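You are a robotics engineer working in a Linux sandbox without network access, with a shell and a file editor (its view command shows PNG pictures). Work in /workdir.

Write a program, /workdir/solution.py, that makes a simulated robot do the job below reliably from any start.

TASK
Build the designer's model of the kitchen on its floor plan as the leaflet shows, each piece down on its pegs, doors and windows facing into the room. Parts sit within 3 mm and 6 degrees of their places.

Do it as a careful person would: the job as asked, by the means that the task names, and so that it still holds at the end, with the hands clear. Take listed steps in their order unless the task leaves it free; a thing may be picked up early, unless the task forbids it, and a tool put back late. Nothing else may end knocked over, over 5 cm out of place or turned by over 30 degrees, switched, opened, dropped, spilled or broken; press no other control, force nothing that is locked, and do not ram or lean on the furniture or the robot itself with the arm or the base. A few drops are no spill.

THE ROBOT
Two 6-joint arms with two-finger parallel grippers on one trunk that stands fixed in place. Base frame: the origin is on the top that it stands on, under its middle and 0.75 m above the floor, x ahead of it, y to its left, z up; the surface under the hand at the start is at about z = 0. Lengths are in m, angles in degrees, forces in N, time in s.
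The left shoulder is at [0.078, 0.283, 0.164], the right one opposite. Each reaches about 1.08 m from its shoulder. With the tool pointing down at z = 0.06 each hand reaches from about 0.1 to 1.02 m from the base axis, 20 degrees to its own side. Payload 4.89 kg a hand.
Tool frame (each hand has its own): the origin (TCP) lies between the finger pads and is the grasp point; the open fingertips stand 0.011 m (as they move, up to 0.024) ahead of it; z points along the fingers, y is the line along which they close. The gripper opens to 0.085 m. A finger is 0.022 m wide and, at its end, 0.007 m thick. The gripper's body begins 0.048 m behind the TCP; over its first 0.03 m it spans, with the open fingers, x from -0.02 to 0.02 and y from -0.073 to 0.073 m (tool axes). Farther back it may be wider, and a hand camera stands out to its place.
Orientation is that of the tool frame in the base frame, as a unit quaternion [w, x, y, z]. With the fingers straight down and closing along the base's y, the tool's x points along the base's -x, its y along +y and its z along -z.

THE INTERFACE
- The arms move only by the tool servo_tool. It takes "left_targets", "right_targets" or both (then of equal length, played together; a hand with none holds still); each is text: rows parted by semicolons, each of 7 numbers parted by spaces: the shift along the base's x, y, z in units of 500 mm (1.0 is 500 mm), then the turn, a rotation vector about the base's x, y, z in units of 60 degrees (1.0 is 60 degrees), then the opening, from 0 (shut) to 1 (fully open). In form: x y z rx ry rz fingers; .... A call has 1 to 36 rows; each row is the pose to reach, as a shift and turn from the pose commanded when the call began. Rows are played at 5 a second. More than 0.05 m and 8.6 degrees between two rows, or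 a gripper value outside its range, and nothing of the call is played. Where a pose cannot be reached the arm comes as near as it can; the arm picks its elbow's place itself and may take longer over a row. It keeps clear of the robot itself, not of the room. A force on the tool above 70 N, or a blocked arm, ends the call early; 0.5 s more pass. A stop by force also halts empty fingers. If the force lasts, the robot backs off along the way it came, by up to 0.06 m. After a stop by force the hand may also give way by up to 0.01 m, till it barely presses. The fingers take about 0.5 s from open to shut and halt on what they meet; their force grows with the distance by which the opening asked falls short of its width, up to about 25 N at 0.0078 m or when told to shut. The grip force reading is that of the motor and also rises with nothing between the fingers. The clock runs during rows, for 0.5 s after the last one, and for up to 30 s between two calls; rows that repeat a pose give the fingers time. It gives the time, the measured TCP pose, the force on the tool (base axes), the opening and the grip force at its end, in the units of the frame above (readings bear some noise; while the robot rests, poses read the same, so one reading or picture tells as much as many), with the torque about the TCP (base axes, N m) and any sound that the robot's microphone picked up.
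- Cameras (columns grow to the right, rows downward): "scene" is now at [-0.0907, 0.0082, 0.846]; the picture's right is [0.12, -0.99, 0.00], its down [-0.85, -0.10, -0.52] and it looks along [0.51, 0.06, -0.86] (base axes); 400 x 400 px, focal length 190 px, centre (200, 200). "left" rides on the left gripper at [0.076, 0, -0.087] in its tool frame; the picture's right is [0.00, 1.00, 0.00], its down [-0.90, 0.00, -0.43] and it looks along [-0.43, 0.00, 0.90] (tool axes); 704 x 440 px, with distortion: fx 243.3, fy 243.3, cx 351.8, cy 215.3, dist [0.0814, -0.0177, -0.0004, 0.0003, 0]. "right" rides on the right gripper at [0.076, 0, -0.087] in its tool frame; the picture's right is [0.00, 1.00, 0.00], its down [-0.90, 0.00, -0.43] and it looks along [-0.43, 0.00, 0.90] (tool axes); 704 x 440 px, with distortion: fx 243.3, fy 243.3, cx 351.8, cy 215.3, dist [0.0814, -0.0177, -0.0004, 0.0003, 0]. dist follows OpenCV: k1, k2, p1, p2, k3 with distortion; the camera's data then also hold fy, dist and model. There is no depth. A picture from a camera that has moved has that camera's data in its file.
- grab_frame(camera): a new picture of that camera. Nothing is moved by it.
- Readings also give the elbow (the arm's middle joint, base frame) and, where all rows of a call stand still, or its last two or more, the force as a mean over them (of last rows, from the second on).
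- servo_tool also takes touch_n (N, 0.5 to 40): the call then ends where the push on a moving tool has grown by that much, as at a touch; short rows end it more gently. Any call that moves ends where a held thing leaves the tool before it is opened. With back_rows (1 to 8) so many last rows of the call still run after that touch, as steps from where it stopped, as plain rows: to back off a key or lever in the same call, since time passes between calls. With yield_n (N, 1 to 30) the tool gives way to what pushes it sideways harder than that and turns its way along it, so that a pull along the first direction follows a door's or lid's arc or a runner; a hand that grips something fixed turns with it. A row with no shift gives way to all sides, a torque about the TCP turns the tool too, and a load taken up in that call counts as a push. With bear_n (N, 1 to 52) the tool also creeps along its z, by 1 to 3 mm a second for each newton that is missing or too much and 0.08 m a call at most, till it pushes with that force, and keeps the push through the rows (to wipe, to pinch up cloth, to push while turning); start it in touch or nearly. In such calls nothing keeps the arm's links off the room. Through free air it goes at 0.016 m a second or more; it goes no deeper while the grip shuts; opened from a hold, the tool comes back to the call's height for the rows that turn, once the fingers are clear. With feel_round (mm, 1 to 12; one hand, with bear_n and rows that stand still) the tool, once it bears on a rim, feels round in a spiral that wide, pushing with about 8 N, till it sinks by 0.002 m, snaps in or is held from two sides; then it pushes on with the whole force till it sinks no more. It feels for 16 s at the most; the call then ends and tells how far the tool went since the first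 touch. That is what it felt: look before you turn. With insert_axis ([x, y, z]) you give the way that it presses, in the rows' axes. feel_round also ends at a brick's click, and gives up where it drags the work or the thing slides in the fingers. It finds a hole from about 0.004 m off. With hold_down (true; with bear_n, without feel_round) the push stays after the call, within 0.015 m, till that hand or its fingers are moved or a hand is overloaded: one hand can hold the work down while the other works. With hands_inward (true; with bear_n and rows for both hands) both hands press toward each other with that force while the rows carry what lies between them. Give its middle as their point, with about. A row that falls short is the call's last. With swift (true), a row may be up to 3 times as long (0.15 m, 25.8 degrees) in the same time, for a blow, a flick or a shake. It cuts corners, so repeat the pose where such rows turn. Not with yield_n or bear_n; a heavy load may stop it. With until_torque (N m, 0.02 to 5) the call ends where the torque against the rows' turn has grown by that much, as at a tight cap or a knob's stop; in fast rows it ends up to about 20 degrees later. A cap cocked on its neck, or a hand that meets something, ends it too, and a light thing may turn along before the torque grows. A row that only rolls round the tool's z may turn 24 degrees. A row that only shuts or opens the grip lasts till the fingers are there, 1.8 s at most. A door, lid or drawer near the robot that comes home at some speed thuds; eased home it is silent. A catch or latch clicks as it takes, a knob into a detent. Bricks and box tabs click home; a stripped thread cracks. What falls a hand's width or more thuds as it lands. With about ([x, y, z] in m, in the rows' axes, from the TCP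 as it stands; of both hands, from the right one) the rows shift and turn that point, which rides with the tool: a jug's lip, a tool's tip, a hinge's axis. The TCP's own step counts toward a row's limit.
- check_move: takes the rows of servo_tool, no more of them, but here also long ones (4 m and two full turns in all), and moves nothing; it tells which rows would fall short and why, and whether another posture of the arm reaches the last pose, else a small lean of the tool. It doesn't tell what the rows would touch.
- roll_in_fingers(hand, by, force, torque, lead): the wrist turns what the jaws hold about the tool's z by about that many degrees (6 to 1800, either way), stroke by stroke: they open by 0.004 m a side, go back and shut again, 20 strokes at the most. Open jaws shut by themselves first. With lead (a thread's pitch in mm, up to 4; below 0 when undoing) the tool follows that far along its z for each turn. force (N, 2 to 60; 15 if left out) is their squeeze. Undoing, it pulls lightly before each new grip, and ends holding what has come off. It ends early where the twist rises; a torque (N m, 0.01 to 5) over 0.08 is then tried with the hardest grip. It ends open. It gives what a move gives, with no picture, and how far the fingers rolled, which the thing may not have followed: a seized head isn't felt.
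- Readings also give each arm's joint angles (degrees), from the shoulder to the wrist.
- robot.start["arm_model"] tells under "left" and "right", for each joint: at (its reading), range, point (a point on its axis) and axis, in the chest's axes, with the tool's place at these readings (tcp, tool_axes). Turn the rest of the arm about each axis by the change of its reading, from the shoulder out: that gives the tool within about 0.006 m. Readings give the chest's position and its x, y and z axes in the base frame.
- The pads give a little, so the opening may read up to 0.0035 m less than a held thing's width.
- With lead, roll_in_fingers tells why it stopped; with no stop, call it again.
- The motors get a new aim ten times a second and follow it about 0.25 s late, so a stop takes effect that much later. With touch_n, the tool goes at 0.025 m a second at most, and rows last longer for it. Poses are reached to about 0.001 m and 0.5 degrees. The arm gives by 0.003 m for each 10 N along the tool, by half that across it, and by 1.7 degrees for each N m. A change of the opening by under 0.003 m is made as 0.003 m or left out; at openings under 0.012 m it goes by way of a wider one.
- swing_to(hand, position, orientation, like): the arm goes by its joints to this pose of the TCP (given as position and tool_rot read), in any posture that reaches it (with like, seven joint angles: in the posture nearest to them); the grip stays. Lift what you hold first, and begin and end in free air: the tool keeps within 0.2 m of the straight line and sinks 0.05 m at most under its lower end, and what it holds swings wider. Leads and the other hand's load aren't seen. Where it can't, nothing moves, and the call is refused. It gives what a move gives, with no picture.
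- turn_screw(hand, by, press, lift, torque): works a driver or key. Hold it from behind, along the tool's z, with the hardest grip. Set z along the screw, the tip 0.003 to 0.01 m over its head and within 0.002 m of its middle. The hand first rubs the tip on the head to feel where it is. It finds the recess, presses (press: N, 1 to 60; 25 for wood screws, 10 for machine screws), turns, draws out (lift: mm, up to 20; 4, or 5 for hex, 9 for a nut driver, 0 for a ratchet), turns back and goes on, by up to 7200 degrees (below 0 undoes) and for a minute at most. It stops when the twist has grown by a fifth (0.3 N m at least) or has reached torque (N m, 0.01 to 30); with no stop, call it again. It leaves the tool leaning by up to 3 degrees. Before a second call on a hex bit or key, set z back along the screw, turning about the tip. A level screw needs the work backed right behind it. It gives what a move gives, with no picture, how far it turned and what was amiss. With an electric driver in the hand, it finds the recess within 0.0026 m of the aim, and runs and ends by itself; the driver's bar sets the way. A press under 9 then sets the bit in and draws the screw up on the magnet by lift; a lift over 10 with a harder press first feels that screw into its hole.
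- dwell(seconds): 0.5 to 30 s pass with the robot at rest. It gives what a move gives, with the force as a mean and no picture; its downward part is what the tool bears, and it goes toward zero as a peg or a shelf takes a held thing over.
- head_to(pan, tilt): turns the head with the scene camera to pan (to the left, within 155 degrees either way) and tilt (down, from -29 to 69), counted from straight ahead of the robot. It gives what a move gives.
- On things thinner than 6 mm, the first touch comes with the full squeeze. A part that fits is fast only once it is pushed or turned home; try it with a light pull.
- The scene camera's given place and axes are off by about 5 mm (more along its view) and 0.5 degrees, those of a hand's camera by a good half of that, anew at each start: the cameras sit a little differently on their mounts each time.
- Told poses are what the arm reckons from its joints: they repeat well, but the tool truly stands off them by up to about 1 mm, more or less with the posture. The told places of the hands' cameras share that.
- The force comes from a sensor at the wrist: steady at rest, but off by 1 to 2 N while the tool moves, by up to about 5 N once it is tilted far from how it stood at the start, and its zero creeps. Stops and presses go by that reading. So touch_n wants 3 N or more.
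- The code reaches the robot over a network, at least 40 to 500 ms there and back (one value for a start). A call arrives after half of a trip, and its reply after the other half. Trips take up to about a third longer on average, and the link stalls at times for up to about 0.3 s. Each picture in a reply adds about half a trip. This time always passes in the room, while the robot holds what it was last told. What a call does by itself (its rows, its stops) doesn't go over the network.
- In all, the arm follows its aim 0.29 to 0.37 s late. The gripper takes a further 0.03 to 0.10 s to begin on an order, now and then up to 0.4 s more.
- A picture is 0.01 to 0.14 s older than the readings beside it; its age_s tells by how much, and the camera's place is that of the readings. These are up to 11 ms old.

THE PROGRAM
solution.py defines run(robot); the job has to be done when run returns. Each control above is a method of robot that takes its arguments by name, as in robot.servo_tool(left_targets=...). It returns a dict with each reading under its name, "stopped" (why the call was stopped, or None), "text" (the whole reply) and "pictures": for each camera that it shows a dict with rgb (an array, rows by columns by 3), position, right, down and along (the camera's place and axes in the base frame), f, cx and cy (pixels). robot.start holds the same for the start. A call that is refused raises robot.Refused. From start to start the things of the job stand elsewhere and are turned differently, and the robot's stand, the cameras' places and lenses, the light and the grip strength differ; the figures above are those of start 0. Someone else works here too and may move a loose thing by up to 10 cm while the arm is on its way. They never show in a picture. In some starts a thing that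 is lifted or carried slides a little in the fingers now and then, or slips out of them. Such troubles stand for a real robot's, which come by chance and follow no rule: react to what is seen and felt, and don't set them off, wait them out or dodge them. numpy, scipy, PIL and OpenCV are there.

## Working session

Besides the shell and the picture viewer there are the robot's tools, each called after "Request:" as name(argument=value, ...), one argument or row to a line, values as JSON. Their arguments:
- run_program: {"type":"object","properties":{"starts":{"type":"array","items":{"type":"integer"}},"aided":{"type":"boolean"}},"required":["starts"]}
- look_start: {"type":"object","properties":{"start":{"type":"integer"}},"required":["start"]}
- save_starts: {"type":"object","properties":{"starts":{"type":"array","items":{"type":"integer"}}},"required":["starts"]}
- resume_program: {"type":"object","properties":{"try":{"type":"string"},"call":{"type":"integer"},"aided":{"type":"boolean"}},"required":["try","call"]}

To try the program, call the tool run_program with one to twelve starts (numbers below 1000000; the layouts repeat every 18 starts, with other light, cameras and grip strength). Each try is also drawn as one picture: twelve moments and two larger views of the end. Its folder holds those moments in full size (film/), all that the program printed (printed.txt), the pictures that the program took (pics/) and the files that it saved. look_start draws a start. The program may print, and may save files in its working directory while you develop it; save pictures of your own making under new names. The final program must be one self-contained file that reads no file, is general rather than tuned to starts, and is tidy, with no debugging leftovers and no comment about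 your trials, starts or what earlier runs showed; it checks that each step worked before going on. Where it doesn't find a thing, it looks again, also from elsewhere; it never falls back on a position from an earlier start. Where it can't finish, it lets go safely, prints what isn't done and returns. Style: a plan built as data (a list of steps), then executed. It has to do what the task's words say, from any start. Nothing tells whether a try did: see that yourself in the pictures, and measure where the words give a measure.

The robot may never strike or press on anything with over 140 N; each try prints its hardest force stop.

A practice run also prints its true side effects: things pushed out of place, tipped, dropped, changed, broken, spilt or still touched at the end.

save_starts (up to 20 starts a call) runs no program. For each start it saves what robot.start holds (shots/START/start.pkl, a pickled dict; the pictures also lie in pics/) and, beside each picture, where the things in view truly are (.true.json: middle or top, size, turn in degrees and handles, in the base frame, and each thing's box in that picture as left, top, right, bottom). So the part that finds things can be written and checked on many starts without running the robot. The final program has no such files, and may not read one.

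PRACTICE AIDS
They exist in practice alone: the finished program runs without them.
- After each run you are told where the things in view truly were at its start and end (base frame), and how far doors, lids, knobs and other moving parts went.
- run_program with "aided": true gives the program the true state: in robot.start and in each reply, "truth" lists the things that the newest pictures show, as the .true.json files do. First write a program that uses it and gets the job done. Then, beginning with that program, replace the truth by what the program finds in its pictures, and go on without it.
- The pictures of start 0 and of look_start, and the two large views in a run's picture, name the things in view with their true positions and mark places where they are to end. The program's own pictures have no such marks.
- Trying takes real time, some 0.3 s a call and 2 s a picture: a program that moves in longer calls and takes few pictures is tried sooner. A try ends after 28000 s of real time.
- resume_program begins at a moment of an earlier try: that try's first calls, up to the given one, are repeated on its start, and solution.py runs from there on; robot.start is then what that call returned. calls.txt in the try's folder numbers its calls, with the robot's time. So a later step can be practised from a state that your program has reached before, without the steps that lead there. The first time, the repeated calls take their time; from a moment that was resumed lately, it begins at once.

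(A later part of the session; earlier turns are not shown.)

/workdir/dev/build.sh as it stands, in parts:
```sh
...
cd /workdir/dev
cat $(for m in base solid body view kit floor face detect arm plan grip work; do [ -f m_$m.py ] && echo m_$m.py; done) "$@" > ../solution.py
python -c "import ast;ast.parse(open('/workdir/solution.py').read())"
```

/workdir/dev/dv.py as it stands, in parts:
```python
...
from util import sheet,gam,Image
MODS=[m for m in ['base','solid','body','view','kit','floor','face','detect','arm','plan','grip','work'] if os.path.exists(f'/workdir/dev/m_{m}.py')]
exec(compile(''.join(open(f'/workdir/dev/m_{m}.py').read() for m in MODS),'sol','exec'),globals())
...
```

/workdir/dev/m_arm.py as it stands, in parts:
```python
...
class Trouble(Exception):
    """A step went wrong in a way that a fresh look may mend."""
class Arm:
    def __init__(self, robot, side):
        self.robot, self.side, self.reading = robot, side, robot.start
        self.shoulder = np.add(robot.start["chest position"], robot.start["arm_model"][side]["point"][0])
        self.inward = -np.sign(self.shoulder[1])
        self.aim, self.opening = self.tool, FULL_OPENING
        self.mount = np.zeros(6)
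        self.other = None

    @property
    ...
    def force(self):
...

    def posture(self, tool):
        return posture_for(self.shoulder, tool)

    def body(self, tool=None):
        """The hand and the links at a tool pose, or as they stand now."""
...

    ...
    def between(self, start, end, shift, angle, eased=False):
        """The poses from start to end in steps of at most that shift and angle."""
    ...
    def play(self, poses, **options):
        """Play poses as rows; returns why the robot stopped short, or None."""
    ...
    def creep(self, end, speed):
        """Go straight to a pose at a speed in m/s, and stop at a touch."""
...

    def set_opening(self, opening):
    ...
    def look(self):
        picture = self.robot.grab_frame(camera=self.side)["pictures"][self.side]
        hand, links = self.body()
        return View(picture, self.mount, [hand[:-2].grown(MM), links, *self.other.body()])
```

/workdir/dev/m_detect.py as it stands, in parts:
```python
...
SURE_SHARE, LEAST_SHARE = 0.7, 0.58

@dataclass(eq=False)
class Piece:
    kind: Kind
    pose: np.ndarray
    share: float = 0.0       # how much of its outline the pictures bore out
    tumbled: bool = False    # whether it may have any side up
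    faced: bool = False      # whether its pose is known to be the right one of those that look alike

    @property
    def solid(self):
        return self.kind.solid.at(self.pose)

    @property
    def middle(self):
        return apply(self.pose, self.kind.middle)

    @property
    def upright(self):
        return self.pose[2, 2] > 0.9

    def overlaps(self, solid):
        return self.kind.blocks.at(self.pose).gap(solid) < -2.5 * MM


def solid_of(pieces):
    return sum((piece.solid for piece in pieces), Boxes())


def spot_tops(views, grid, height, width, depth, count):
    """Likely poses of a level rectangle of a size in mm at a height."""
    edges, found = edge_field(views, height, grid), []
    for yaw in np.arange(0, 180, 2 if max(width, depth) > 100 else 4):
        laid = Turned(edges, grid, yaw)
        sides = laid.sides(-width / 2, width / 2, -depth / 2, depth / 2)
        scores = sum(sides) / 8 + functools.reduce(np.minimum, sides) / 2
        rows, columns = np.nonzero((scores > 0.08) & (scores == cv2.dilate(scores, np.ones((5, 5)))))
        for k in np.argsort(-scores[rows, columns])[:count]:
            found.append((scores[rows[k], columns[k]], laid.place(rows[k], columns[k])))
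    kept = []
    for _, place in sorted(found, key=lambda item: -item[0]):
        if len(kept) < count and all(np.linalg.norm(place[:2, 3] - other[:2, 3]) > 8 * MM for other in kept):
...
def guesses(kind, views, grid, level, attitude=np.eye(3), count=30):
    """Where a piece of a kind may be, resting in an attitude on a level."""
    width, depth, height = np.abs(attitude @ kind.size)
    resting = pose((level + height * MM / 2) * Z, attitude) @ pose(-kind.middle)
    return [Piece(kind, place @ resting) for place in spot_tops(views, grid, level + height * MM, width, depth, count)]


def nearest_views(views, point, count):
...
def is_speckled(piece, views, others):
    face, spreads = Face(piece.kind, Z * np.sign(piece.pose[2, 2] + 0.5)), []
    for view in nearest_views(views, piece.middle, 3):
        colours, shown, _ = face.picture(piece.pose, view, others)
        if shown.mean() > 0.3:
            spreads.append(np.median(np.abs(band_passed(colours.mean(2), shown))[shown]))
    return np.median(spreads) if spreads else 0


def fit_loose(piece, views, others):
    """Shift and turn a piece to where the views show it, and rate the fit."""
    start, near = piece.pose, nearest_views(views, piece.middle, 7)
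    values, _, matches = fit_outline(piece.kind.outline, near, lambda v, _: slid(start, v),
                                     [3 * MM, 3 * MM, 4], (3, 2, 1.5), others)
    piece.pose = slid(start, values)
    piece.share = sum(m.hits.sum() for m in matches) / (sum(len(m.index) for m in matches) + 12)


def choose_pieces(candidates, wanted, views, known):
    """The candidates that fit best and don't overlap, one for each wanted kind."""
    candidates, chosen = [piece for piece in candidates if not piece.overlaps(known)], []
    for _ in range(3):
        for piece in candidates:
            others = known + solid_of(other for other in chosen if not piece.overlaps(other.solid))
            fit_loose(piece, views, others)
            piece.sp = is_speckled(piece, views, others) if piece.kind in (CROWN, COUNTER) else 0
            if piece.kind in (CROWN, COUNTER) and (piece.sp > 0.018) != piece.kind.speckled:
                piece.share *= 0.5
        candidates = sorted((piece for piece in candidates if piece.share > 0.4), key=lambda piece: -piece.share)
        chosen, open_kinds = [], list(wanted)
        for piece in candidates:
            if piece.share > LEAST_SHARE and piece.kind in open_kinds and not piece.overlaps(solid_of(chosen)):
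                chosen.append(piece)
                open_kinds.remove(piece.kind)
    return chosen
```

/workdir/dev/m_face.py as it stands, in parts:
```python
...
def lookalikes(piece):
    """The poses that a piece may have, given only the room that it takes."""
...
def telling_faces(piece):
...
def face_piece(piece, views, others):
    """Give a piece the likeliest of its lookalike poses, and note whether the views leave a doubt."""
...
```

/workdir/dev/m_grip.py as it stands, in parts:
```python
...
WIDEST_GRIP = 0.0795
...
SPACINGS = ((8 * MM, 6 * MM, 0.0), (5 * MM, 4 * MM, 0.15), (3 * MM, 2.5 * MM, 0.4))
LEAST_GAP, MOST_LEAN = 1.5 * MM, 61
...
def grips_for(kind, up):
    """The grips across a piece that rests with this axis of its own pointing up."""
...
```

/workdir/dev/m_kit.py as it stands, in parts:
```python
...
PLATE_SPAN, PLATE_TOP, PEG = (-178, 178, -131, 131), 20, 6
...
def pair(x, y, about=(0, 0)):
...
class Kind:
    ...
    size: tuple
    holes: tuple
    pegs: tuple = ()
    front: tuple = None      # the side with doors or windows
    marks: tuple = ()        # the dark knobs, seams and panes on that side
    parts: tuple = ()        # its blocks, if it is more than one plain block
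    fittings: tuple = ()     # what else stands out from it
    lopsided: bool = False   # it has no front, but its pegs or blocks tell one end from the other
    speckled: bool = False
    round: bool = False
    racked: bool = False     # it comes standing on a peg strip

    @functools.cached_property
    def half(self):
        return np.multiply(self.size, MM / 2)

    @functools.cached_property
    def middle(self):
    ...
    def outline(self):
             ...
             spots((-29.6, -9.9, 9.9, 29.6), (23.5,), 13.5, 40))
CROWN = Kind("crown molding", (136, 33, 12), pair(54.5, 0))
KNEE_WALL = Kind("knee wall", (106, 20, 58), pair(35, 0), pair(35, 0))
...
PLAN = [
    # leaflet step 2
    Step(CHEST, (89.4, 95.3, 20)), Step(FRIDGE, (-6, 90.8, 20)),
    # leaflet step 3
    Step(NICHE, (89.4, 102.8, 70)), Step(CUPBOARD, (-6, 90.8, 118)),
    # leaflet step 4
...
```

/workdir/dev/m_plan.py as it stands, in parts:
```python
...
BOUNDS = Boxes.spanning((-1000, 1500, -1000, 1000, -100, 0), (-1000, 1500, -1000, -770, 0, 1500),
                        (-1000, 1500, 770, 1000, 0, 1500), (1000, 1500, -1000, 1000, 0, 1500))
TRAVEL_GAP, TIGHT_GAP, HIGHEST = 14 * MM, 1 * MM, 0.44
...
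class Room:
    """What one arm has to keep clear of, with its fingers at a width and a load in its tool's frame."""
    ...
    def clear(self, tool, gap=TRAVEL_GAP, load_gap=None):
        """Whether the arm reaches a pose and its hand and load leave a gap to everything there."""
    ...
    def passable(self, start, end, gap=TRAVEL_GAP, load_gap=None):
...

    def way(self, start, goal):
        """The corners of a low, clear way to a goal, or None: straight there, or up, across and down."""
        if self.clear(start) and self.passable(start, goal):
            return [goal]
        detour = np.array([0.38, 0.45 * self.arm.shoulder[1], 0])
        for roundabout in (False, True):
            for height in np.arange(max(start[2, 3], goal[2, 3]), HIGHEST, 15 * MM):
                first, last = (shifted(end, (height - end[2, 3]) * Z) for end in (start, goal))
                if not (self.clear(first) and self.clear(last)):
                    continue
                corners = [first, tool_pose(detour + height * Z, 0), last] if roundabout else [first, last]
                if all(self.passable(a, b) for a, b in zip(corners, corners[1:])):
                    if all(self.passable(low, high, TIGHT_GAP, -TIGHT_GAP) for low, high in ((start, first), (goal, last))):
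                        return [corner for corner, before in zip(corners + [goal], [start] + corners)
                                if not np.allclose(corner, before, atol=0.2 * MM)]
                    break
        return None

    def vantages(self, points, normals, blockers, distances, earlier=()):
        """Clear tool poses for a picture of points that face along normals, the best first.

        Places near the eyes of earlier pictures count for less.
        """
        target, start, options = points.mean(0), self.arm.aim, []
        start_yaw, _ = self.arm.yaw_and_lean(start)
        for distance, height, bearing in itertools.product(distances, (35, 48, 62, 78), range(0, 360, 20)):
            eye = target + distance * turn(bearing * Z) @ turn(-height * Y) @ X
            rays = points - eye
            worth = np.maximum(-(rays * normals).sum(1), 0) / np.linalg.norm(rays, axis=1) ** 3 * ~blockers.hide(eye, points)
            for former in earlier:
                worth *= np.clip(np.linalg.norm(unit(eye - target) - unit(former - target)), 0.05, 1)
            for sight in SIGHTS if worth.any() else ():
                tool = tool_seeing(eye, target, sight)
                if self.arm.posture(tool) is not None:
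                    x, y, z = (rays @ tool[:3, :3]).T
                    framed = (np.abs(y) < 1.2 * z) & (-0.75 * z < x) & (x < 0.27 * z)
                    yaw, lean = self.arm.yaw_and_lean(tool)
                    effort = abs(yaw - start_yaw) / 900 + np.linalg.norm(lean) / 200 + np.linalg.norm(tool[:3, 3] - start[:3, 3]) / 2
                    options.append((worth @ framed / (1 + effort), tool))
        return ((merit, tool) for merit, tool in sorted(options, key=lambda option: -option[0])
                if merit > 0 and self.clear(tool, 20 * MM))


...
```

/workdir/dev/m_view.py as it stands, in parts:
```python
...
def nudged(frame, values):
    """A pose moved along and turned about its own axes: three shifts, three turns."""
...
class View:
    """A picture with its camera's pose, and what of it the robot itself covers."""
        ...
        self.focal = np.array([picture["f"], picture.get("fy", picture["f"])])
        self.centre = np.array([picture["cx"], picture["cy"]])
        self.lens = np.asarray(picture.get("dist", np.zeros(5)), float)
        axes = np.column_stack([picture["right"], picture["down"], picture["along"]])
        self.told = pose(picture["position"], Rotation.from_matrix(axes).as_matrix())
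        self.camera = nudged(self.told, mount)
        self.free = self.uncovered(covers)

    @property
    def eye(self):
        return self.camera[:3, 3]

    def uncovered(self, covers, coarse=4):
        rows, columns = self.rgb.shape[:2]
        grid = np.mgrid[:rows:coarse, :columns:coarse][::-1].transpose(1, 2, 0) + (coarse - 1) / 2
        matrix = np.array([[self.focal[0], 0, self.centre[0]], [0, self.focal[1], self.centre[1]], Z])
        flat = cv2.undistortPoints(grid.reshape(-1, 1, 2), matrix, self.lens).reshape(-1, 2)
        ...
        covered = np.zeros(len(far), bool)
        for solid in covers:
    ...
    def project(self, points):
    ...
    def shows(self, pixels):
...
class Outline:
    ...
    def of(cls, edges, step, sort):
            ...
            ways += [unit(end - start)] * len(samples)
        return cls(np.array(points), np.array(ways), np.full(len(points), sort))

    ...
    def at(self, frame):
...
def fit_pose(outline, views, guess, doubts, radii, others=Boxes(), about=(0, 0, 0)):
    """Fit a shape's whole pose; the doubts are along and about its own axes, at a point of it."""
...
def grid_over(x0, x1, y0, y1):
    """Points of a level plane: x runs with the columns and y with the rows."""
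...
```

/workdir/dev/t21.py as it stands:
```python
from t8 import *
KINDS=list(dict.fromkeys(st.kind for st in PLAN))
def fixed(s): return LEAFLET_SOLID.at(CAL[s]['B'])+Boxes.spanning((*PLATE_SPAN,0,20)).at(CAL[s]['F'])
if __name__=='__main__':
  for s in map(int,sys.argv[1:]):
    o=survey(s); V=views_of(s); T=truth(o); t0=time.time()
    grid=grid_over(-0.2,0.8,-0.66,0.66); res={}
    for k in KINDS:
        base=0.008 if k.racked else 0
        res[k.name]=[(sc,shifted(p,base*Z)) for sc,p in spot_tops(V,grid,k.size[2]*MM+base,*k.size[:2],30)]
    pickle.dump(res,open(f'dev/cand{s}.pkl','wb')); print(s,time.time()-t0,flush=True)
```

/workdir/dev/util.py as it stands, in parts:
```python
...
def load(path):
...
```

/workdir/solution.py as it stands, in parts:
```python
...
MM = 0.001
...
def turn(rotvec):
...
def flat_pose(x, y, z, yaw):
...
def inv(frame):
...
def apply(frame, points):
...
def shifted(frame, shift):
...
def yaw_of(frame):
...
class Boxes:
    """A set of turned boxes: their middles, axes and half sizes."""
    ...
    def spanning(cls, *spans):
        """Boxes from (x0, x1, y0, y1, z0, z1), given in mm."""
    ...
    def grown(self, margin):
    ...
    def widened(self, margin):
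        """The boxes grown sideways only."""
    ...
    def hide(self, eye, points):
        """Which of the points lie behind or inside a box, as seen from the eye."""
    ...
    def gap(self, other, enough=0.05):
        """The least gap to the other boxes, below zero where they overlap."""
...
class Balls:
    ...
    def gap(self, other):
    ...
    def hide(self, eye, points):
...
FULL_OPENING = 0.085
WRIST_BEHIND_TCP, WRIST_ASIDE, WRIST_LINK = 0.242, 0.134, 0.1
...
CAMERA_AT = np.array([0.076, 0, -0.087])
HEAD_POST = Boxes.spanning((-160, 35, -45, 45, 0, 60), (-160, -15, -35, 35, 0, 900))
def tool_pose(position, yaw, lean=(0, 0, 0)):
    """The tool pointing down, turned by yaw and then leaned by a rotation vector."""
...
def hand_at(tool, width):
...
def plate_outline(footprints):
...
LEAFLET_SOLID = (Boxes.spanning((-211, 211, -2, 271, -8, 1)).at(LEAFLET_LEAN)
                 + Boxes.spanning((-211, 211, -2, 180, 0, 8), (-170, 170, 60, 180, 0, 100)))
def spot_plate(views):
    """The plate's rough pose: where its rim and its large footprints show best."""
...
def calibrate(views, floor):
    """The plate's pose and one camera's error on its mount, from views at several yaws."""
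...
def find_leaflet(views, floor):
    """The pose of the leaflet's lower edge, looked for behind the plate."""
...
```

```bash
cd /workdir/dev && sed -n '/^def run/,$p' x_survey.py; cat t24.py | head -20; cat t11.py; python - <<'E'
import pickle
s=pickle.load(open('/workdir/shots/0/start.pkl','rb'))
print(s.keys()); print(s['arm_model']['left'])
E
```

```text
def run(robot):
    out=[]
    arms={k:Arm(robot,k) for k in ('left','right')}
    def shot(a,T,tag):
        a.go(T,2)
        g=robot.grab_frame(camera=a.side)
        out.append(dict(tag=tag,side=a.side,aim=T,pic=g['pictures'][a.side],truth=g.get('truth'),r={k:v for k,v in a.reading.items() if k not in('pictures','truth')}))
    def side_pose(a,x,yaw,tilt,z):
        s=a.inward
        lean=-tilt*s*X
        w=np.array([x,s*(-0.29+(x-0.025)*0.268),z+0.242*np.cos(np.radians(tilt))])
        R=tool_pose((0,0,0),yaw*s,lean)[:3,:3]
        return pose(w+0.242*R[:,2],R)
    for a in arms.values():
        a.go(shifted(a.aim,(0,0,0.33-a.aim[2,3])))
    arms['left'].go(tool_pose((0.5,0.33,0.33),0))
    for side in ('right','left'):
        a=arms[side]; s=a.inward
        shot(a,tool_pose((0.34,0,0.28),0,10*Y),'cal')
        shot(a,tool_pose((0.33,-0.02*s,0.19),-90*s),'cal')
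        shot(a,tool_pose((0.33,0.02*s,0.19),90*s),'cal')
        shot(a,tool_pose((0.27,-0.03*s,0.24),180),'cal')
        for x,yaw,tilt,z in ((0.25,90,25,0.27),(0.42,90,25,0.28),(0.58,90,25,0.31),(0.54,0,25,0.32),(0.45,-90,0,0.27),(0.25,-90,0,0.26)):
            shot(a,side_pose(a,x,yaw,tilt,z),'side')
    pickle.dump(out,open('survey.pkl','wb'))
from t21 import *
from t14 import closeviews
KD={k.name:k for k in KINDS}
def face_pic(piece, normal, view, others, scale=2.0):
    half = np.multiply(piece.kind.size, MM / 2)
    up = Y if normal[2] else Z
    right = np.cross(up, normal)
    mg=max(2*MM, 0)
    across, along = (np.arange(-(abs(way @ half) - mg), abs(way @ half) - mg, MM / scale) for way in (right, up))
    points = apply(piece.pose, piece.kind.middle + normal * half + across[:, None] * right + along[:, None, None] * up)
    pixels = view.project(points)
    hidden = others.grown(3 * MM).hide(view.eye, points[::4, ::4].reshape(-1, 3)).reshape(points[::4, ::4].shape[:2])
    hidden = np.kron(hidden, np.ones((4, 4), bool))[:len(along), :len(across)]
    # px per mm
    J=np.stack([np.gradient(pixels,axis=1),np.gradient(pixels,axis=0)],-1)*scale
    area=np.abs(np.linalg.det(J)); big=np.linalg.norm(J,axis=(2,3))
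    res=area/np.maximum(big,1e-6)
    inner=np.minimum((abs(right@half)-np.abs(across))[None,:],(abs(up@half)-np.abs(along))[:,None])/MM
    return np.log(np.maximum(view.colours(pixels), 0) + 12), view.shows(pixels) & ~hidden & (inner*res>2.5), res
def detail(piece,n,view,others):
from t8 import *
KINDS=list(dict.fromkeys(st.kind for st in PLAN))
res={}
for s in map(int,sys.argv[1:]):
    o=survey(s); V=views_of(s); T=truth(o); t0=time.time()
    grid=grid_over(-0.2,0.8,-0.66,0.66); line=[]
    for k in KINDS:
        base=0.008 if max(k.size[:2])>200 or k is ARCH else 0
        c=spot_tops(V,grid,k.size[2]*MM+base,*k.size[:2],6); res[s,k.name]=c
        tt=[v for kk,v in T.items() if kk[0]==k.name]
        if tt:
            d=[min(np.linalg.norm(p[:2,3]-t['centre'][:2]) for t in tt)<0.005 for _,p in c]
            line.append(k.name[:8]+':'+' '.join(('*' if g else '')+'%d'%(sc*100) for (sc,_),g in list(zip(c,d))[:max(3,d.index(True)+1 if any(d) else 0)]))
        else: line.append(k.name[:8]+'?'+' '.join('%d'%(sc*100) for sc,_ in c[:3]))
    print(s,round(time.time()-t0),' | '.join(line),flush=True)
    pickle.dump({k:v for k,v in res.items() if k[0]==s},open(f'/tmp/cand{s}.pkl','wb'))
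dict_keys(['stopped', 'text', 'time', 'left_position', 'left_tool_rot', 'left_contact_force', 'left_torque', 'left_width', 'left_gripper_force', 'left_joint angles', 'left_elbow', 'right_position', 'right_tool_rot', 'right_contact_force', 'right_torque', 'right_width', 'right_gripper_force', 'right_joint angles', 'right_elbow', 'chest position', 'chest axes', 'head pan, tilt', 'pictures', 'arm_model'])
{'at': [-7.67, -5.43, 0.0, 93.06, 87.71, 89.93, -7.66], 'range': [[-170.0, 170.0], [-95.0, 112.0], [0.0, 0.0], [2.0, 164.0], [-66.0, 273.0], [-170.0, 170.0], [-175.0, 175.0]], 'point': [[0.06, 0.42, 0.0], [0.0784, 0.2832, 0.0], [0.0784, 0.2832, 0.0], [0.0211, 0.4077, 0.4231], [0.4093, 0.46, 0.4393], [0.4262, 0.3341, 0.4393], [0.5254, 0.3473, 0.3394]], 'axis': [[0.0, 0.0, -1.0], [-0.1334, 0.9911, 0.0], [0.0, 0.0, 0.0], [-0.1334, 0.9911, 0.0], [0.1334, -0.9911, 0.0], [0.9911, 0.1334, 0.0013], [-0.0015, 0.001, 1.0]], 'slides': [False, False, False, False, False, False, False], 'tcp': [0.5257, 0.3472, 0.1974], 'tool_axes': [[-1.0, -0.0001, -0.0015], [-0.0001, 1.0, -0.001], [0.0015, -0.001, -1.0]]}
```

```bash
cd /workdir/dev && sed -i 's/arm plan grip work/arm plan grip site work/' build.sh && sed -i "s/'grip','work'/'grip','site','work'/" dv.py && python - <<'E'
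import re
def sub(f,a,b):
    s=open(f).read(); assert s.count(a)==1,(f,a,s.count(a)); open(f,'w').write(s.replace(a,b))
sub('m_kit.py','''    @property
    def footprint(self):''','''    @property
    def pose(self):
        return pose(np.multiply(self.at, MM))

    @property
    def footprint(self):''')
sub('m_detect.py','''    @property
    def upright(self):
        return self.pose[2, 2] > 0.9
''','''    @property
    def up(self):
        """The axis of its own that points most nearly up."""
        axis = np.abs(self.pose[2, :3]).argmax()
        return np.sign(self.pose[2, axis]) * np.eye(3)[axis]
''')
sub('m_detect.py','''    return np.median(spreads) if spreads else 0
''','''    return bool(spreads) and np.median(spreads) > 0.018
''')
s=open('m_detect.py').read()
s=s[:s.index('def fit_loose')]+'''def fit_loose(piece, views, others):
    """Move a piece to where the views show it, and rate the fit; only a tumbled one may lean."""
    kind, near = piece.kind, nearest_views(views, piece.middle, 7)
    doubts = np.r_[3 * MM, 3 * MM, 3 * MM, 4, 4, 4] * (1 if piece.tumbled else np.array([1, 1, 1e-3, 1e-3, 1e-3, 1]))
    fit = fit_pose(kind.outline, near, piece.pose, doubts, (5, 3, 2, 1.5)[not piece.tumbled:], others, kind.middle)
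    piece.pose, piece.share = fit.pose, fit.share * fit.count / (fit.count + 12)


def choose_pieces(candidates, wanted, views, known):
    """The candidates that fit best and don't overlap, one for each wanted kind."""
    chosen = []
    for _ in range(3):
        for piece in candidates:
            others = known + solid_of(other for other in chosen if not piece.overlaps(other.solid))
            fit_loose(piece, views, others)
            if piece.kind.speckled is not None and is_speckled(piece, views, others) != piece.kind.speckled:
                piece.share /= 2
        candidates = sorted((piece for piece in candidates if piece.share > 0.4), key=lambda piece: -piece.share)
        chosen, open_kinds = [], list(wanted)
        for piece in candidates:
            if piece.share > LEAST_SHARE and piece.kind in open_kinds and not piece.overlaps(known + solid_of(chosen)):
                chosen.append(piece)
                open_kinds.remove(piece.kind)
    return chosen, [piece for piece in candidates if not piece.overlaps(known + solid_of(chosen))]
'''
open('m_detect.py','w').write(s)
sub('m_kit.py','''    speckled: bool = False
''','''    speckled: bool = None    # whether it is, where that alone tells it from another kind
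''')
sub('m_kit.py','''(136, 33, 12), pair(54.5, 0))''','''(136, 33, 12), pair(54.5, 0), speckled=False)''')
sub('m_arm.py','''        self.other = None
''','''        self.parks = [tool_pose((x, -self.inward * y, 0.3), 0) for x, y in ((0.42, 0.42), (0.34, 0.64))]
        self.other = self.load = None
''')
sub('m_arm.py','''    def posture(self, tool):''','''    @property
    def cargo(self):
        """The solid of what the hand holds, in the tool's frame."""
        return self.load.piece.kind.solid.at(self.load.hold) if self.load else Boxes()

    def posture(self, tool):''')
sub('m_plan.py','''    def way(self, start, goal):
        """The corners of a low, clear way to a goal, or None: straight there, or up, across and down."""
        if self.clear(start) and self.passable(start, goal):
            return [goal]
        detour = np.array([0.38, 0.45 * self.arm.shoulder[1], 0])
        for roundabout in (False, True):
            for height in np.arange(max(start[2, 3], goal[2, 3]), HIGHEST, 15 * MM):''','''    def above(self, tool, lowest=0.0):
        """The first clear pose straight above a pose and not under a height."""
        for height in np.arange(max(tool[2, 3], lowest), HIGHEST, 4 * MM):
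            if self.clear(shifted(tool, (height - tool[2, 3]) * Z)):
                return shifted(tool, (height - tool[2, 3]) * Z)
        raise Trouble(f"the {self.arm.side} hand has no room")

    def way(self, start, goal, lowest=0.0):
        """The corners of a low, clear way to a goal, or None: straight there, or up, across and down."""
        if min(start[2, 3], goal[2, 3]) >= lowest - MM and self.clear(start) and self.passable(start, goal):
            return [goal]
        detour = np.array([0.38, 0.45 * self.arm.shoulder[1], 0])
        for roundabout in (False, True):
            for height in np.arange(max(start[2, 3], goal[2, 3], lowest), HIGHEST, 15 * MM):''')
s=open('m_grip.py').read()
s=s[:s.index('@dataclass(eq=False)\nclass Transfer')]+'''@dataclass(eq=False)
class Transfer:
    """How a piece gets to a goal: the arm, its grip and openings, and where the other arm waits."""
    arm: Arm
    grip: Grip
    turn: np.ndarray         # which of the piece's equal poses the grip counts from
    goal: np.ndarray
    opening: float
    release: float
    park: np.ndarray


def hand_fits(tool, widths, things):
    """Whether the hand has room at a pose with its fingers at these widths, and on the way straight up."""
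    return (all(hand_at(tool, width).gap(things, LEAST_GAP) >= LEAST_GAP for width in widths)
            and all(hand_at(shifted(tool, rise * Z), max(widths)).gap(things, LEAST_GAP) >= LEAST_GAP
                    for rise in np.arange(0.015, 0.15, 0.015)))


def plan_transfer(piece, goals, arms, things, focus, shunned=()):
    """The best way to move a piece to one of the goals, which differ only in place and yaw; or None.

    Of equal ways, that one wins which ends with the hand's camera nearest to the focus.
    """
    kind, start = piece.kind, piece.pose
    grips = [(grip.merit(kind, (start, goals[0])), grip) for grip in grips_for(kind, tuple(piece.up))]
    turns = [flat_pose(0, 0, 0, yaw) for yaw in (range(0, 180, 30) if kind.round and piece.up[2] else (0,))]
    around = {margin: things.widened(margin - LEAST_GAP) + BOUNDS for _, margin, _ in SPACINGS}
    options = [(merit - cost - 0.3 * (arm.shoulder[1] * piece.middle[1] < 0), grip, turned, arm, standoff, margin)
               for (merit, grip), turned, arm, (standoff, margin, cost) in itertools.product(grips, turns, arms, SPACINGS)
               if merit > -3 and (grip.width + 2 * standoff <= FULL_OPENING + MM)]

    @functools.lru_cache(maxsize=None)
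    def holds(grip):
        return hand_at(grip.tool, grip.width)[2:].gap(kind.solid, 2 * MM) >= 2 * MM

    def reaches(arm, grip, frame, park):
        room, tool = Room(arm, things, grip.width, kind.solid.at(inv(grip.tool)), park), frame @ grip.tool
        return all(room.reaches(shifted(tool, rise * Z)) for rise in np.linspace(0, max(0.06, 0.22 - tool[2, 3]), 4))

    best = None
    for merit, grip, turned, arm, standoff, margin in sorted(options, key=lambda option: -option[0]):
        if best and merit < best[0]:
            break
        taken, opening = start @ turned, min(grip.width + 2 * standoff, FULL_OPENING)
        if any(arm is former and np.allclose(axes, (taken @ grip.tool)[:3, :3], atol=0.1) for former, axes in shunned):
            continue
        if not (hand_fits(taken @ grip.tool, (grip.width, opening), around[margin]) and holds(grip)):
            continue
        parks = [park for park in arm.other.parks if reaches(arm, grip, taken, park)]
        release = min(opening, grip.width + 8 * MM)
        for goal in goals if parks else ():
            rated = merit - 0.1 * np.linalg.norm((apply(goal @ grip.tool, CAMERA_AT) - focus)[:2])
            if (not best or rated > best[0]) and hand_fits(goal @ grip.tool, (grip.width, release), around[SPACINGS[-1][1]]):
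                for park in [park for park in parks if reaches(arm, grip, goal, park)][:1]:
                    best = rated, Transfer(arm, grip, turned, goal, opening, release, park)
    return best and best[1]


def tips_toward_upright(piece):
    """The attitudes that one tip of the hand can give a lying piece, those nearest to upright first."""
    def tippable(up, new_up):
        return not up @ new_up and 2 * abs(np.cross(up, new_up) @ piece.kind.half) <= WIDEST_GRIP

    ups = [up for up in (Z, X, -X, Y, -Y) if tippable(piece.up, up)]
    ups.sort(key=lambda up: (not up[2], not tippable(up, Z), abs(up @ piece.kind.half)))
    return [turn(90 * np.cross(up, Z)) for up in ups]
'''
open('m_grip.py','w').write(s)
E
cat > m_site.py <<'E'


# ----------------------------------------------------------------------------
# What stands on the table
# ----------------------------------------------------------------------------

RACK_TOP = 8 * MM
PLATE = Boxes.spanning((*PLATE_SPAN, 0, PLATE_TOP))
PLATE_PEGS = Boxes.spanning((*PLATE_SPAN, PLATE_TOP, PLATE_TOP + PEG))
TABLE_SPAN = (-0.2, 0.8, -0.66, 0.66)
MOST_VIEWS = 50


@functools.lru_cache(maxsize=None)
def model_outline(built):
    """The plate, the footprints that are still bare, and the pieces of the steps that are done."""
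    bare = [step.footprint for step in PLAN if step.at[2] == PLATE_TOP and step not in built]
    plate = plate_outline(bare)
    plate.solid = PLATE
    return sum((step.kind.outline.at(step.pose) for step in built), plate)


class Site:
    def __init__(self, floor, leaflet, views):
        self.floor, self.leaflet, self.views = floor, LEAFLET_SOLID.at(leaflet), views
        self.racks, self.loose, self.doubtful, self.built = Boxes(), [], [], ()

    @property
    def model(self):
        return model_outline(self.built)

    def sights(self, but=None):
        """What may hide something from a camera."""
        return self.leaflet + self.model.solid.at(self.floor) + solid_of(p for p in self.loose if p is not but)

    def things(self, but=None):
        """What an arm has to keep clear of."""
        return self.sights(but) + self.racks + PLATE_PEGS.at(self.floor) + HEAD_POST

    def missing(self):
        """The kinds of the pieces that are neither built nor known to lie somewhere."""
        kinds = [step.kind for step in PLAN if step not in self.built]
        for piece in self.loose:
            kinds.remove(piece.kind)
        return kinds

    def on_plate(self, point):
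        return PLATE.at(self.floor).distances(point * [1, 1, 0]).min() < 10 * MM

    def detect(self, span, tumbled):
        """Look through the views for the missing pieces in a span of the table."""
        grid, wanted, known, candidates = grid_over(*span), self.missing(), self.sights(), []
        for kind in dict.fromkeys(wanted):
            rests = [(RACK_TOP * kind.racked, np.eye(3))]
            if tumbled:
                rests += itertools.product((0, (PLATE_TOP + 2) * MM), (np.eye(3), turn(90 * X), turn(90 * Y)))
            for index, (level, attitude) in enumerate(rests):
                found = [Piece(kind, frame, tumbled=index > 0) for frame in guesses(kind, self.views, grid, level, attitude)]
                found = [p for p in found if not p.overlaps(known) and (level > RACK_TOP) == self.on_plate(p.middle)]
                candidates += found[:5 if tumbled else 14]
        chosen, self.doubtful = choose_pieces(candidates, wanted, self.views, known)
        self.loose += chosen
        for piece in chosen:
            if piece.kind.racked and not piece.tumbled:
                x, y = (127, 26) if piece.kind.size[0] > piece.kind.size[1] else (26, 127)
                self.racks += Boxes.spanning((-x, x, -y, y, -RACK_TOP / MM, PEG)).at(piece.pose)

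    def note(self, view):
        """Keep a view, and let it sharpen the poses of the loose pieces near it."""
        self.views = self.views[1 - MOST_VIEWS:] + [view]
        for piece in self.loose:
            if np.linalg.norm(piece.middle - view.eye) < 0.27 and nearest_views([view], piece.middle, 1):
                fit_loose(piece, self.views, self.sights(piece))

    def register(self, view, cargo, follow):
        """Move a view's camera to where the model says that it is; with follow, move the model first.

        Returns the move.
        """
        others = cargo.grown(2 * MM) + self.leaflet + solid_of(self.loose)
        fit = fit_pose(self.model, [view], self.floor, (3 * MM, 3 * MM, MM, 0.2, 0.2, 1), (6, 4, 2.5, 1.5, 1.5), others)
        if fit.share < 0.5:
            raise Trouble("the floor plan isn't where it was")
        if follow:
            self.floor = flat_pose(*fit.pose[:2, 3], 0, yaw_of(fit.pose))
        move = self.floor @ inv(fit.pose)
        view.camera = move @ view.camera
        return move

    def free_spots(self, piece, radius):
        """Bare places on the table with that much room round them, the nearest to a piece first."""
        spots = np.array([(x, y, 0) for x in np.arange(0.2, 0.7, 0.025) for y in np.arange(-0.5, 0.51, 0.025)])
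        room = self.things(piece).distances(spots + 10 * MM * Z).min(0)
        spots = spots[room > radius]
        return spots[np.argsort(np.linalg.norm(spots - piece.middle, axis=1))]
E
cat > m_work.py <<'E'


# ----------------------------------------------------------------------------
# The work
# ----------------------------------------------------------------------------

TRIES, SAFE_HEIGHT, CARRY_PACE = 7, 0.21, 0.6
OVER_PEGS, ON_PEGS, HOME = 8 * MM, 2.5 * MM, -1.2 * MM
NUDGES = np.array([(0, 0), (0, 0), (1, 0), (-1, 0), (0, 1), (0, -1), (1.3, 1.3), (-1.3, -1.3), (1.3, -1.3), (-1.3, 1.3)]) * MM


@dataclass(eq=False)
class Load:
    """A piece in a hand."""
    piece: Piece
    transfer: Transfer
    hold: np.ndarray         # the piece's pose in the tool's frame


def survey_poses(arm):
    """Poses from which an arm sees the plate at several yaws, and those for its side of the table."""
    side = arm.inward
    over_plate = [tool_pose((0.34, 0, 0.28), 0, 10 * Y), tool_pose((0.33, -0.02 * side, 0.19), -90 * side),
                  tool_pose((0.33, 0.02 * side, 0.19), 90 * side), tool_pose((0.27, -0.03 * side, 0.24), 180)]
    along_side = []
    for x, yaw, lean, z in ((0.25, 90, 25, 0.27), (0.42, 90, 25, 0.28), (0.58, 90, 25, 0.31),
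                            (0.54, 0, 25, 0.32), (0.45, -90, 0, 0.27), (0.25, -90, 0, 0.26)):
        y = 0.268 * x - 0.297 - WRIST_BEHIND_TCP * np.sin(np.radians(lean))
        along_side.append(tool_pose((x, side * y, z), side * yaw, -side * lean * X))
    return over_plate, along_side


def side_points(kind, frame):
    """Points on the upright sides of a piece at a pose, with their normals."""
    points, normals = [], []
    for normal in (X, Y, -X, -Y):
        across = np.cross(Z, normal) * kind.half
        for part, height in itertools.product((-0.9, 0, 0.9), (0.05, 0.6, 1.8)):
            points.append(normal * (kind.half + 0.5 * MM) + part * across + height * kind.middle)
            normals.append(normal)
    return apply(frame, points), normals @ frame[:3, :3].T


def hole_miss(kind, frame, goal):
    """How far a piece's holes are from their places, at the most."""
    return np.linalg.norm(apply(frame, kind.hole_points) - apply(goal, kind.hole_points), axis=1).max()


class Builder:
    def __init__(self, robot):
        self.robot, self.site = robot, None
        self.arms = right, left = Arm(robot, "right"), Arm(robot, "left")
        right.other, left.other = left, right

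    # -- moving --------------------------------------------------------------

    def room(self, arm, other_tool=None):
        things = self.site.things() + arm.other.cargo.at(arm.other.tool)
        return Room(arm, things, arm.width, arm.cargo, other_tool)

    def go(self, arm, goal):
        """Take a load along a low way, or an empty hand along one above all pieces."""
        if np.allclose(arm.aim, goal, atol=MM):
            return
        way = self.room(arm).way(arm.aim, goal, 0 if arm.load else SAFE_HEIGHT)
        if way is None:
            raise Trouble(f"the {arm.side} arm finds no way")
        for corner in way:
            arm.move(corner, CARRY_PACE if arm.load else 1)

    def park(self, arm, park):
        if np.linalg.norm(arm.aim[:3, 3] - park[:3, 3]) > 0.01:
            self.go(arm, park)

    # -- looking -------------------------------------------------------------

    def survey(self):
        """Find the plate, each camera's error on its mount, the leaflet and the pieces."""
        for arm in self.arms:
            arm.move(shifted(arm.aim, (0.33 - arm.aim[2, 3]) * Z))
        self.arms[1].move(tool_pose((0.5, 0.33, 0.33), 0))
        views = []
        for arm in self.arms:
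            over_plate, along_side = survey_poses(arm)
            first = [arm.look_from(tool) for tool in over_plate]
            floor, arm.mount, share = calibrate(first, spot_plate(first))
            for view in first:
                view.camera = nudged(view.told, arm.mount)
            views += first + [arm.look_from(tool) for tool in along_side]
        self.site = Site(floor, find_leaflet(views, floor)[0], views)
        self.site.detect(TABLE_SPAN, False)

    def look_at(self, points, normals, distances, earlier, but=None, lowest=0.0):
        """A picture of points that face along normals, from the best place that an arm gets to."""
        for arm in sorted(self.arms, key=lambda arm: np.linalg.norm(arm.shoulder - points.mean(0))):
            for park in arm.other.parks:
                room = self.room(arm, park)
                vantages = room.vantages(points, normals, self.site.sights(but), distances, [view.eye for view in earlier])
                for tool in itertools.islice((tool for tool in vantages if tool[2, 3] > lowest), 5):
                    if room.way(arm.aim, tool, SAFE_HEIGHT) is not None:
                        self.park(arm.other, park)
                        self.go(arm, tool)
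                        view = arm.look()
                        self.site.note(view)
                        return view
        raise Trouble("there is no place to look from")

    def search(self, spot):
        """Look round a spot for the missing pieces, however they lie."""
        points = spot * [1, 1, 0] + [(x, y, 0.03) for x in np.linspace(-0.09, 0.09, 5) for y in np.linspace(-0.09, 0.09, 5)]
        lowest, views = 0.06 + max(max(kind.size[2] * MM, 0.06) for kind in self.site.missing()), []
        for _ in range(4):
            views.append(self.look_at(points, Z, (0.24, 0.3, 0.36), views, lowest=lowest))
        self.site.detect(np.repeat(spot[:2], 2) + [-0.22, 0.22, -0.22, 0.22], True)

    def unsearched_spots(self):
        """Where a missing piece may be: at a doubtful find, or where the views show least."""
        site = self.site
        spots = np.array([(x, y, 0.02) for x in np.arange(0, 0.76, 0.05) for y in np.arange(-0.6, 0.61, 0.05)])
        spots = spots[np.min([np.linalg.norm(spots[:, :2] - arm.shoulder[:2], axis=1) for arm in self.arms], axis=0) > 0.12]
        spots = spots[site.things().distances(spots + 0.01 * Z).min(0) > 0]
        seen = sum(view.shows(view.project(spots)) * ~site.sights().hide(view.eye, spots)
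                   / ((spots - view.eye) ** 2).sum(1) for view in site.views)
        return [piece.middle for piece in site.doubtful[:2]] + list(spots[np.argsort(seen)])

    def find_missing(self, hints=()):
        searched = []
        for spot in [*hints, *self.unsearched_spots()]:
            if self.site.missing() and all(np.linalg.norm((spot - former)[:2]) > 0.15 for former in searched):
                searched.append(spot)
                self.search(spot)

    def face(self, piece):
        """Look at a piece till it is clear which way round it lies."""
        views = []
        for _ in range(5):
            face_piece(piece, self.site.views, self.site.sights(piece))
            if piece.faced:
                return
            points, normals = [], []
            for frame, face in itertools.product(lookalikes(piece), telling_faces(piece)):
                marked = face.points[face.pattern > 0.2]
                marked = marked[np.linspace(0, len(marked) - 1, 12).astype(int)] + MM * face.normal
                points += list(apply(frame, marked))
                normals += [frame[:3, :3] @ face.normal] * len(marked)
            views.append(self.look_at(np.array(points), np.array(normals), (0.15, 0.19, 0.24), views))
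        face_piece(piece, self.site.views, self.site.sights(piece))

    def confirm(self, arm, piece):
        """Make sure from where the hand stands that a piece is still in its place."""
        view = arm.look()
        fit = fit_pose(piece.kind.outline, [view], piece.pose, (3 * MM, 3 * MM, MM, 0.2, 0.2, 3), (5, 3, 2, 1.5),
                       self.site.sights(piece), piece.kind.middle)
        if fit.count > 20 and fit.share < 0.45:
            self.lose(piece, piece.middle)
        self.site.note(view)

    def lose(self, piece, spot):
        if piece in self.site.loose:
            self.site.loose.remove(piece)
        self.site.views, self.hints = [], [spot]
        raise Trouble(f"the {piece.kind.name} isn't where it was")

    def sight_load(self, arm, watched):
        """Where the load is beside the model, by the hand's own camera and, if watched, by the other's."""
        load, site, views = arm.load, self.site, [arm.look()]
        tool = site.register(views[0], arm.cargo.at(arm.tool), True) @ arm.tool
        if watched:
            views.append(arm.other.look())
            site.register(views[1], arm.cargo.at(arm.tool), False)
        across = np.abs(load.hold[1, :3]) > 0.7
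        doubts = np.r_[np.where(across, 1, 2) * MM, np.where(across, 2, 0.4)]
        fit = fit_pose(load.piece.kind.outline, views, tool @ load.hold, doubts, (7, 4, 2.5, 1.5, 1.5), site.sights(),
                       load.transfer.grip.contact)
        if fit.share < 0.4:
            raise Trouble(f"the {load.piece.kind.name} doesn't show in the hand")
        load.hold = inv(tool) @ fit.pose
        return fit

    def watch(self, arm):
        """Bring the other hand's camera to where it sees the load from the side; returns whether it got there."""
        other, kind = arm.other, arm.load.piece.kind
        points, normals = side_points(kind, arm.tool @ arm.load.hold)
        room, blockers = self.room(other), self.site.sights() + arm.body()[0]
        distances = np.array([0.13, 0.17, 0.22]) + kind.half.max() / 2
        for tool in itertools.islice(room.vantages(points, normals, blockers, distances, [apply(arm.tool, CAMERA_AT)]), 12):
            if room.way(other.aim, tool, SAFE_HEIGHT) is not None:
                self.go(other, tool)
                return True
        return False

    # -- taking and placing --------------------------------------------------

    def pick(self, piece, transfer):
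        arm, grip, site = transfer.arm, transfer.grip, self.site

        def tool():
            return piece.pose @ transfer.turn @ grip.tool

        self.park(arm.other, transfer.park)
        room = Room(arm, site.things(), transfer.opening)
        self.go(arm, room.above(tool(), SAFE_HEIGHT))
        arm.set_opening(transfer.opening)
        self.confirm(arm, piece)
        hover = Room(arm, site.things(), transfer.opening).above(tool())
        if arm.aim[2, 3] - hover[2, 3] > 0.02:
            arm.move(hover)
            self.confirm(arm, piece)
        if not hand_fits(tool(), (grip.width, transfer.opening), site.things(piece)):
            raise Trouble(f"the fingers have no room at the {piece.kind.name}")
        arm.move(shifted(tool(), (hover[2, 3] - tool()[2, 3]) * Z))
        arm.creep(tool(), 0.025)
        arm.set_opening(0)
        if not -4.5 * MM < arm.width - grip.width < 2 * MM:
            arm.set_opening(transfer.opening)
            raise Trouble(f"the grip on the {piece.kind.name} is amiss")
        site.loose.remove(piece)
        arm.load = Load(piece, transfer, inv(grip.tool))
        arm.move(shifted(arm.aim, 12 * MM * Z), 0.1)

    def station(self, arm, goal):
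        """A tool pose that holds the load near its goal, yet well clear of all things."""
        room, tool = self.room(arm), goal @ inv(arm.load.hold)
        asides = sorted(itertools.product((0, -9 * MM, 9 * MM), repeat=2), key=np.linalg.norm)
        for rise, (x, y) in itertools.product(np.arange(16 * MM, 0.2, 4 * MM), asides):
            trial = shifted(tool, self.site.floor[:3, :3] @ (x, y, rise))
            if room.clear(trial, 4 * MM, 9 * MM):
                return trial
        raise Trouble(f"there is no room for the {arm.load.piece.kind.name}")

    def push(self, arm, home):
        """Push the load down over its pegs; returns whether they went in."""
        free = arm.force[2]
        for height in ON_PEGS, HOME:
            end = shifted(home, height * Z)
            if arm.play(arm.between(arm.aim, end, MM, 1) + [end]):
                raise Trouble(f"the {arm.side} arm was stopped over the pegs")
            if height == ON_PEGS and arm.force[2] - free > 3.5:
                return False
        return True

    def seat(self, arm, step):
        """Bring the load over its pegs and push it down on them."""
        site, kind = self.site, step.kind
        place = step.pose @ flat_pose(0, 0, 0, 30 * round(yaw_of(inv(site.floor) @ arm.load.transfer.goal) / 30))

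        def home(nudge):
            fit = self.sight_load(arm, watched)
            return shifted(site.floor @ place, (*nudge, 0)) @ inv(fit.pose) @ arm.tool

        self.go(arm, self.station(arm, site.floor @ place))
        watched = kind.half.max() > 0.1 and self.watch(arm)
        for count, nudge in enumerate(NUDGES):
            if count == 1 and not watched:
                watched = self.watch(arm)
            if count == 0:
                tool = home(nudge)
                arm.move(shifted(tool, (arm.aim[2, 3] - tool[2, 3]) * Z), 0.1)
                arm.creep(shifted(tool, OVER_PEGS * Z), 0.02)
            tool = home(nudge)
            arm.move(shifted(tool, OVER_PEGS * Z), 0.05)
            if self.push(arm, tool) and hole_miss(kind, self.sight_load(arm, watched).pose, site.floor @ place) < 2.5 * MM:
                return
            arm.move(shifted(tool, (OVER_PEGS + MM) * Z), 0.1)
        raise Trouble(f"the {kind.name} doesn't go on its pegs")

    def let_go(self, arm):
        arm.set_opening(arm.load.transfer.release)
        arm.load = None

    def withdraw(self, arm):
        arm.move(self.room(arm).above(arm.aim), 0.4)

    def check(self, arm, step):
        """Make sure that a piece has stayed on its pegs."""
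        view, site = arm.look(), self.site
        site.register(view, Boxes(), True)
        others = model_outline(tuple(done for done in site.built if done is not step)).solid.at(site.floor)
        fit = fit_pose(step.kind.outline, [view], site.floor @ step.pose, (2 * MM, 2 * MM, 2 * MM, 1, 1, 2),
                       (5, 3, 2, 1.5), others, step.kind.middle)
        return fit.share > 0.4 and hole_miss(step.kind, fit.pose, site.floor @ step.pose) < 3 * MM

    def set_down(self, arm, goal):
        """Put the load down on the bare table."""
        piece = arm.load.piece
        self.go(arm, self.station(arm, goal))
        tool = goal @ inv(arm.load.hold)
        arm.move(shifted(tool, (arm.aim[2, 3] - tool[2, 3]) * Z), 0.2)
        arm.play(arm.between(arm.aim, shifted(tool, -6 * MM * Z), 1.5 * MM, 1), touch_n=3)
        piece.pose = goal
        self.site.loose.append(piece)
        self.site.views = []
        self.let_go(arm)
        self.withdraw(arm)

    def restage(self, piece):
        """Move a piece to a bare spot and, if it lies, tip it toward upright."""
        kind, site = piece.kind, self.site
        for attitude in [np.eye(3)] if piece.up[2] > 0 else tips_toward_upright(piece):
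            half = np.abs(attitude @ kind.half)
            resting = pose(half[2] * Z, attitude) @ pose(-kind.middle)
            for spot in site.free_spots(piece, np.hypot(*half[:2]) + 0.05)[:40:4]:
                goals = [flat_pose(*spot, yaw) @ resting for yaw in range(0, 360, 30)]
                transfer = plan_transfer(piece, goals, self.arms, site.things(piece), spot)
                if transfer:
                    self.pick(piece, transfer)
                    self.set_down(transfer.arm, transfer.goal)
                    return
        raise Trouble(f"the {kind.name} can't be taken")

    # -- the plan's steps ----------------------------------------------------

    def mend(self):
        """After a trouble: empty the hands, lift them clear and find what is missing."""
        for arm in self.arms:
            if arm.load:
                piece = arm.load.piece
                if arm.width < arm.load.transfer.grip.width / 2:
                    self.site.views, self.hints = [], [arm.tool[:3, 3]]
                    arm.load = None
                else:
                    raise GivingUp("still holding")
            if not self.room(arm).clear(arm.aim):
                self.withdraw(arm)
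        if self.site.missing():
            self.find_missing(self.hints)
        self.hints = []

    def carry_out(self, step):
        site = self.site
        for _ in range(TRIES):
            try:
                self.mend()
                pieces = [piece for piece in site.loose if piece.kind is step.kind]
                if not pieces:
                    raise GivingUp(f"the {step.kind.name} can't be found")
                piece = min(pieces, key=lambda piece: np.linalg.norm(piece.middle - site.floor[:3, 3]))
                self.face(piece)
                goals = [site.floor @ step.pose @ flat_pose(0, 0, 0, yaw) for yaw in step.kind.free_turns]
                transfer = piece.up[2] > 0 and plan_transfer(piece, goals, self.arms, site.things(piece), site.floor[:3, 3])
                if not transfer:
                    self.restage(piece)
                    continue
                arm = transfer.arm
                self.pick(piece, transfer)
                self.seat(arm, step)
                self.let_go(arm)
                site.built += (step,)
                self.park(arm.other, transfer.park)
                self.withdraw(arm)
                if not self.check(arm, step):
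                    print(f"The {step.kind.name} doesn't look right.")
                return
            except (Trouble, self.robot.Refused) as trouble:
                print(f"At the {step.kind.name}: {trouble}.")
        raise GivingUp(f"the {step.kind.name} isn't in its place")

    def clear_plate(self):
        for _ in range(TRIES):
            for piece in [piece for piece in self.site.loose if self.site.on_plate(piece.middle)][:1]:
                self.face(piece)
                self.restage(piece)


class GivingUp(Exception):
    pass


def run(robot):
    builder = Builder(robot)
    builder.hints = []
    try:
        builder.survey()
        builder.mend()
        builder.clear_plate()
        for step in PLAN:
            builder.carry_out(step)
        for arm in builder.arms:
            builder.park(arm, arm.parks[0])
        print("The kitchen is built.")
    except (GivingUp, Trouble) as reason:
        print(f"Not done: {reason}.")
E
python - <<'E'
def sub(f,a,b):
    f='/workdir/dev/'+f
    s=open(f).read(); assert s.count(a)==1,(f,a,s.count(a)); open(f,'w').write(s.replace(a,b))
sub('m_arm.py','''        return View(picture, self.mount, [hand[:-2].grown(MM), links, *self.other.body()])
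''','''        return View(picture, self.mount, [hand[:-2].grown(MM), links, *self.other.body()])

    def look_from(self, tool):
        self.move(tool)
        return self.look()
''')
sub('m_plan.py','''        return ((merit, tool) for merit, tool in''','''        return (tool for merit, tool in''')
sub('m_detect.py','''    return [Piece(kind, place @ resting) for place''','''    return [place @ resting for place''')
sub('m_view.py','''        return cls(np.array(points), np.array(ways), np.full(len(points), sort))''','''        return cls(np.reshape(points, (-1, 3)), np.reshape(ways, (-1, 3)), np.full(len(points), sort))''')
E
./build.sh && wc ../solution.py
```

```text
 1786 10263 85543 ../solution.py
```

```bash
cd /workdir/dev && sed -n '20,60p' t24.py | grep -n -A14 "def pieces_of"; awk '$0 ~ /^---/ {s=$2; next} {print s, $0}' ../alltruth.txt | grep -E '^(5|11|16|2) ' | grep -E 'pantry|crown|wall|arch'
```

```text
16:def pieces_of(s):
17-    T=truth(survey(s)); P=[]
18-    for m,p in pickle.load(open(f'dev/found{s}.pkl','rb')):
19-        tt=[v for k,v in T.items() if k[0]==m and np.linalg.norm(p[:2,3]-v['centre'][:2])<0.006]
20-        yaw=tt[0]['yaw'] if tt and 'yaw' in tt[0] else tt[0]['turn'] if tt else -90 if 'wall' in m else None
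21-        if yaw is not None and abs(wrap(yaw-yaw_of(p)))>90: p=p@flat_pose(0,0,0,180)
22-        P.append(Piece(KD[m],p))
23-    return P
24-if __name__=='__main__':
25-    import collections; R=collections.defaultdict(list)
26-    def go(P,V,fx,tag):
27-        for q in P:
28-            if q.kind.front is None: continue
29-            oth=fx+solid_of(o for o in P if o is not q)
30-            for v in nearest_views(V,q.middle,9):
2    arch               [0.318, 0.48, 0.078] [0.116, 0.012, 0.14] -2.0 0 [0.008, 0.148] []
2    crown molding      [0.272, -0.189, 0.006] [0.136, 0.033, 0.012] -2.0 0 [0.0, 0.012] []
2    hutch wall         [0.319, 0.53, 0.078] [0.224, 0.012, 0.14] -2.0 0 [0.008, 0.148] []
2    pantry             [0.253, 0.151, 0.034] [0.027, 0.033, 0.131] -173.0 90 [0.02, 0.047] []
2    pantry             [0.555, -0.447, 0.066] [0.027, 0.033, 0.131] 98.0 0 [0.0, 0.131] []
2    patio door wall    [0.37, -0.377, 0.071] [0.012, 0.236, 0.125] -89.0 0 [0.008, 0.133] []
5    arch               [0.338, 0.349, 0.078] [0.116, 0.012, 0.14] 5.0 0 [0.008, 0.148] []
5    crown molding      [0.232, -0.414, 0.006] [0.136, 0.033, 0.012] 2.0 0 [0.0, 0.012] []
5    hutch wall         [0.334, 0.398, 0.078] [0.224, 0.012, 0.14] 5.0 0 [0.008, 0.148] []
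5    pantry             [0.61, -0.353, 0.066] [0.027, 0.033, 0.131] -110.0 0 [0.0, 0.131] []
5    patio door wall    [0.373, -0.478, 0.071] [0.012, 0.236, 0.125] -90.0 0 [0.008, 0.133] []
11    arch               [0.308, 0.368, 0.078] [0.116, 0.012, 0.14] 4.0 0 [0.008, 0.148] []
11    crown molding      [-0.04, -0.299, 0.006] [0.136, 0.033, 0.012] -22.0 0 [0.0, 0.012] []
11    hutch wall         [0.305, 0.418, 0.078] [0.224, 0.012, 0.14] 4.0 0 [0.008, 0.148] []
11    pantry             [0.187, -0.408, 0.066] [0.027, 0.033, 0.131] 159.0 0 [0.0, 0.131] []
11    pantry             [0.453, -0.437, 0.066] [0.027, 0.033, 0.131] -180.0 0 [0.0, 0.131] []
11    patio door wall    [0.315, -0.505, 0.071] [0.012, 0.236, 0.125] -90.0 0 [0.008, 0.133] []
16    arch               [0.324, 0.457, 0.078] [0.116, 0.012, 0.14] -3.0 0 [0.008, 0.148] []
16    crown molding      [0.166, -0.199, 0.006] [0.136, 0.033, 0.012] 175.0 0 [0.0, 0.012] []
16    hutch wall         [0.326, 0.507, 0.078] [0.224, 0.012, 0.14] -3.0 0 [0.008, 0.148] []
16    pantry             [0.224, -0.256, 0.066] [0.027, 0.033, 0.131] -69.0 0 [0.0, 0.131] []
16    pantry             [0.551, -0.358, 0.066] [0.027, 0.033, 0.131] -49.0 0 [0.0, 0.131] []
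16    patio door wall    [0.341, -0.37, 0.071] [0.012, 0.236, 0.125] -70.0 0 [0.008, 0.133] []
```

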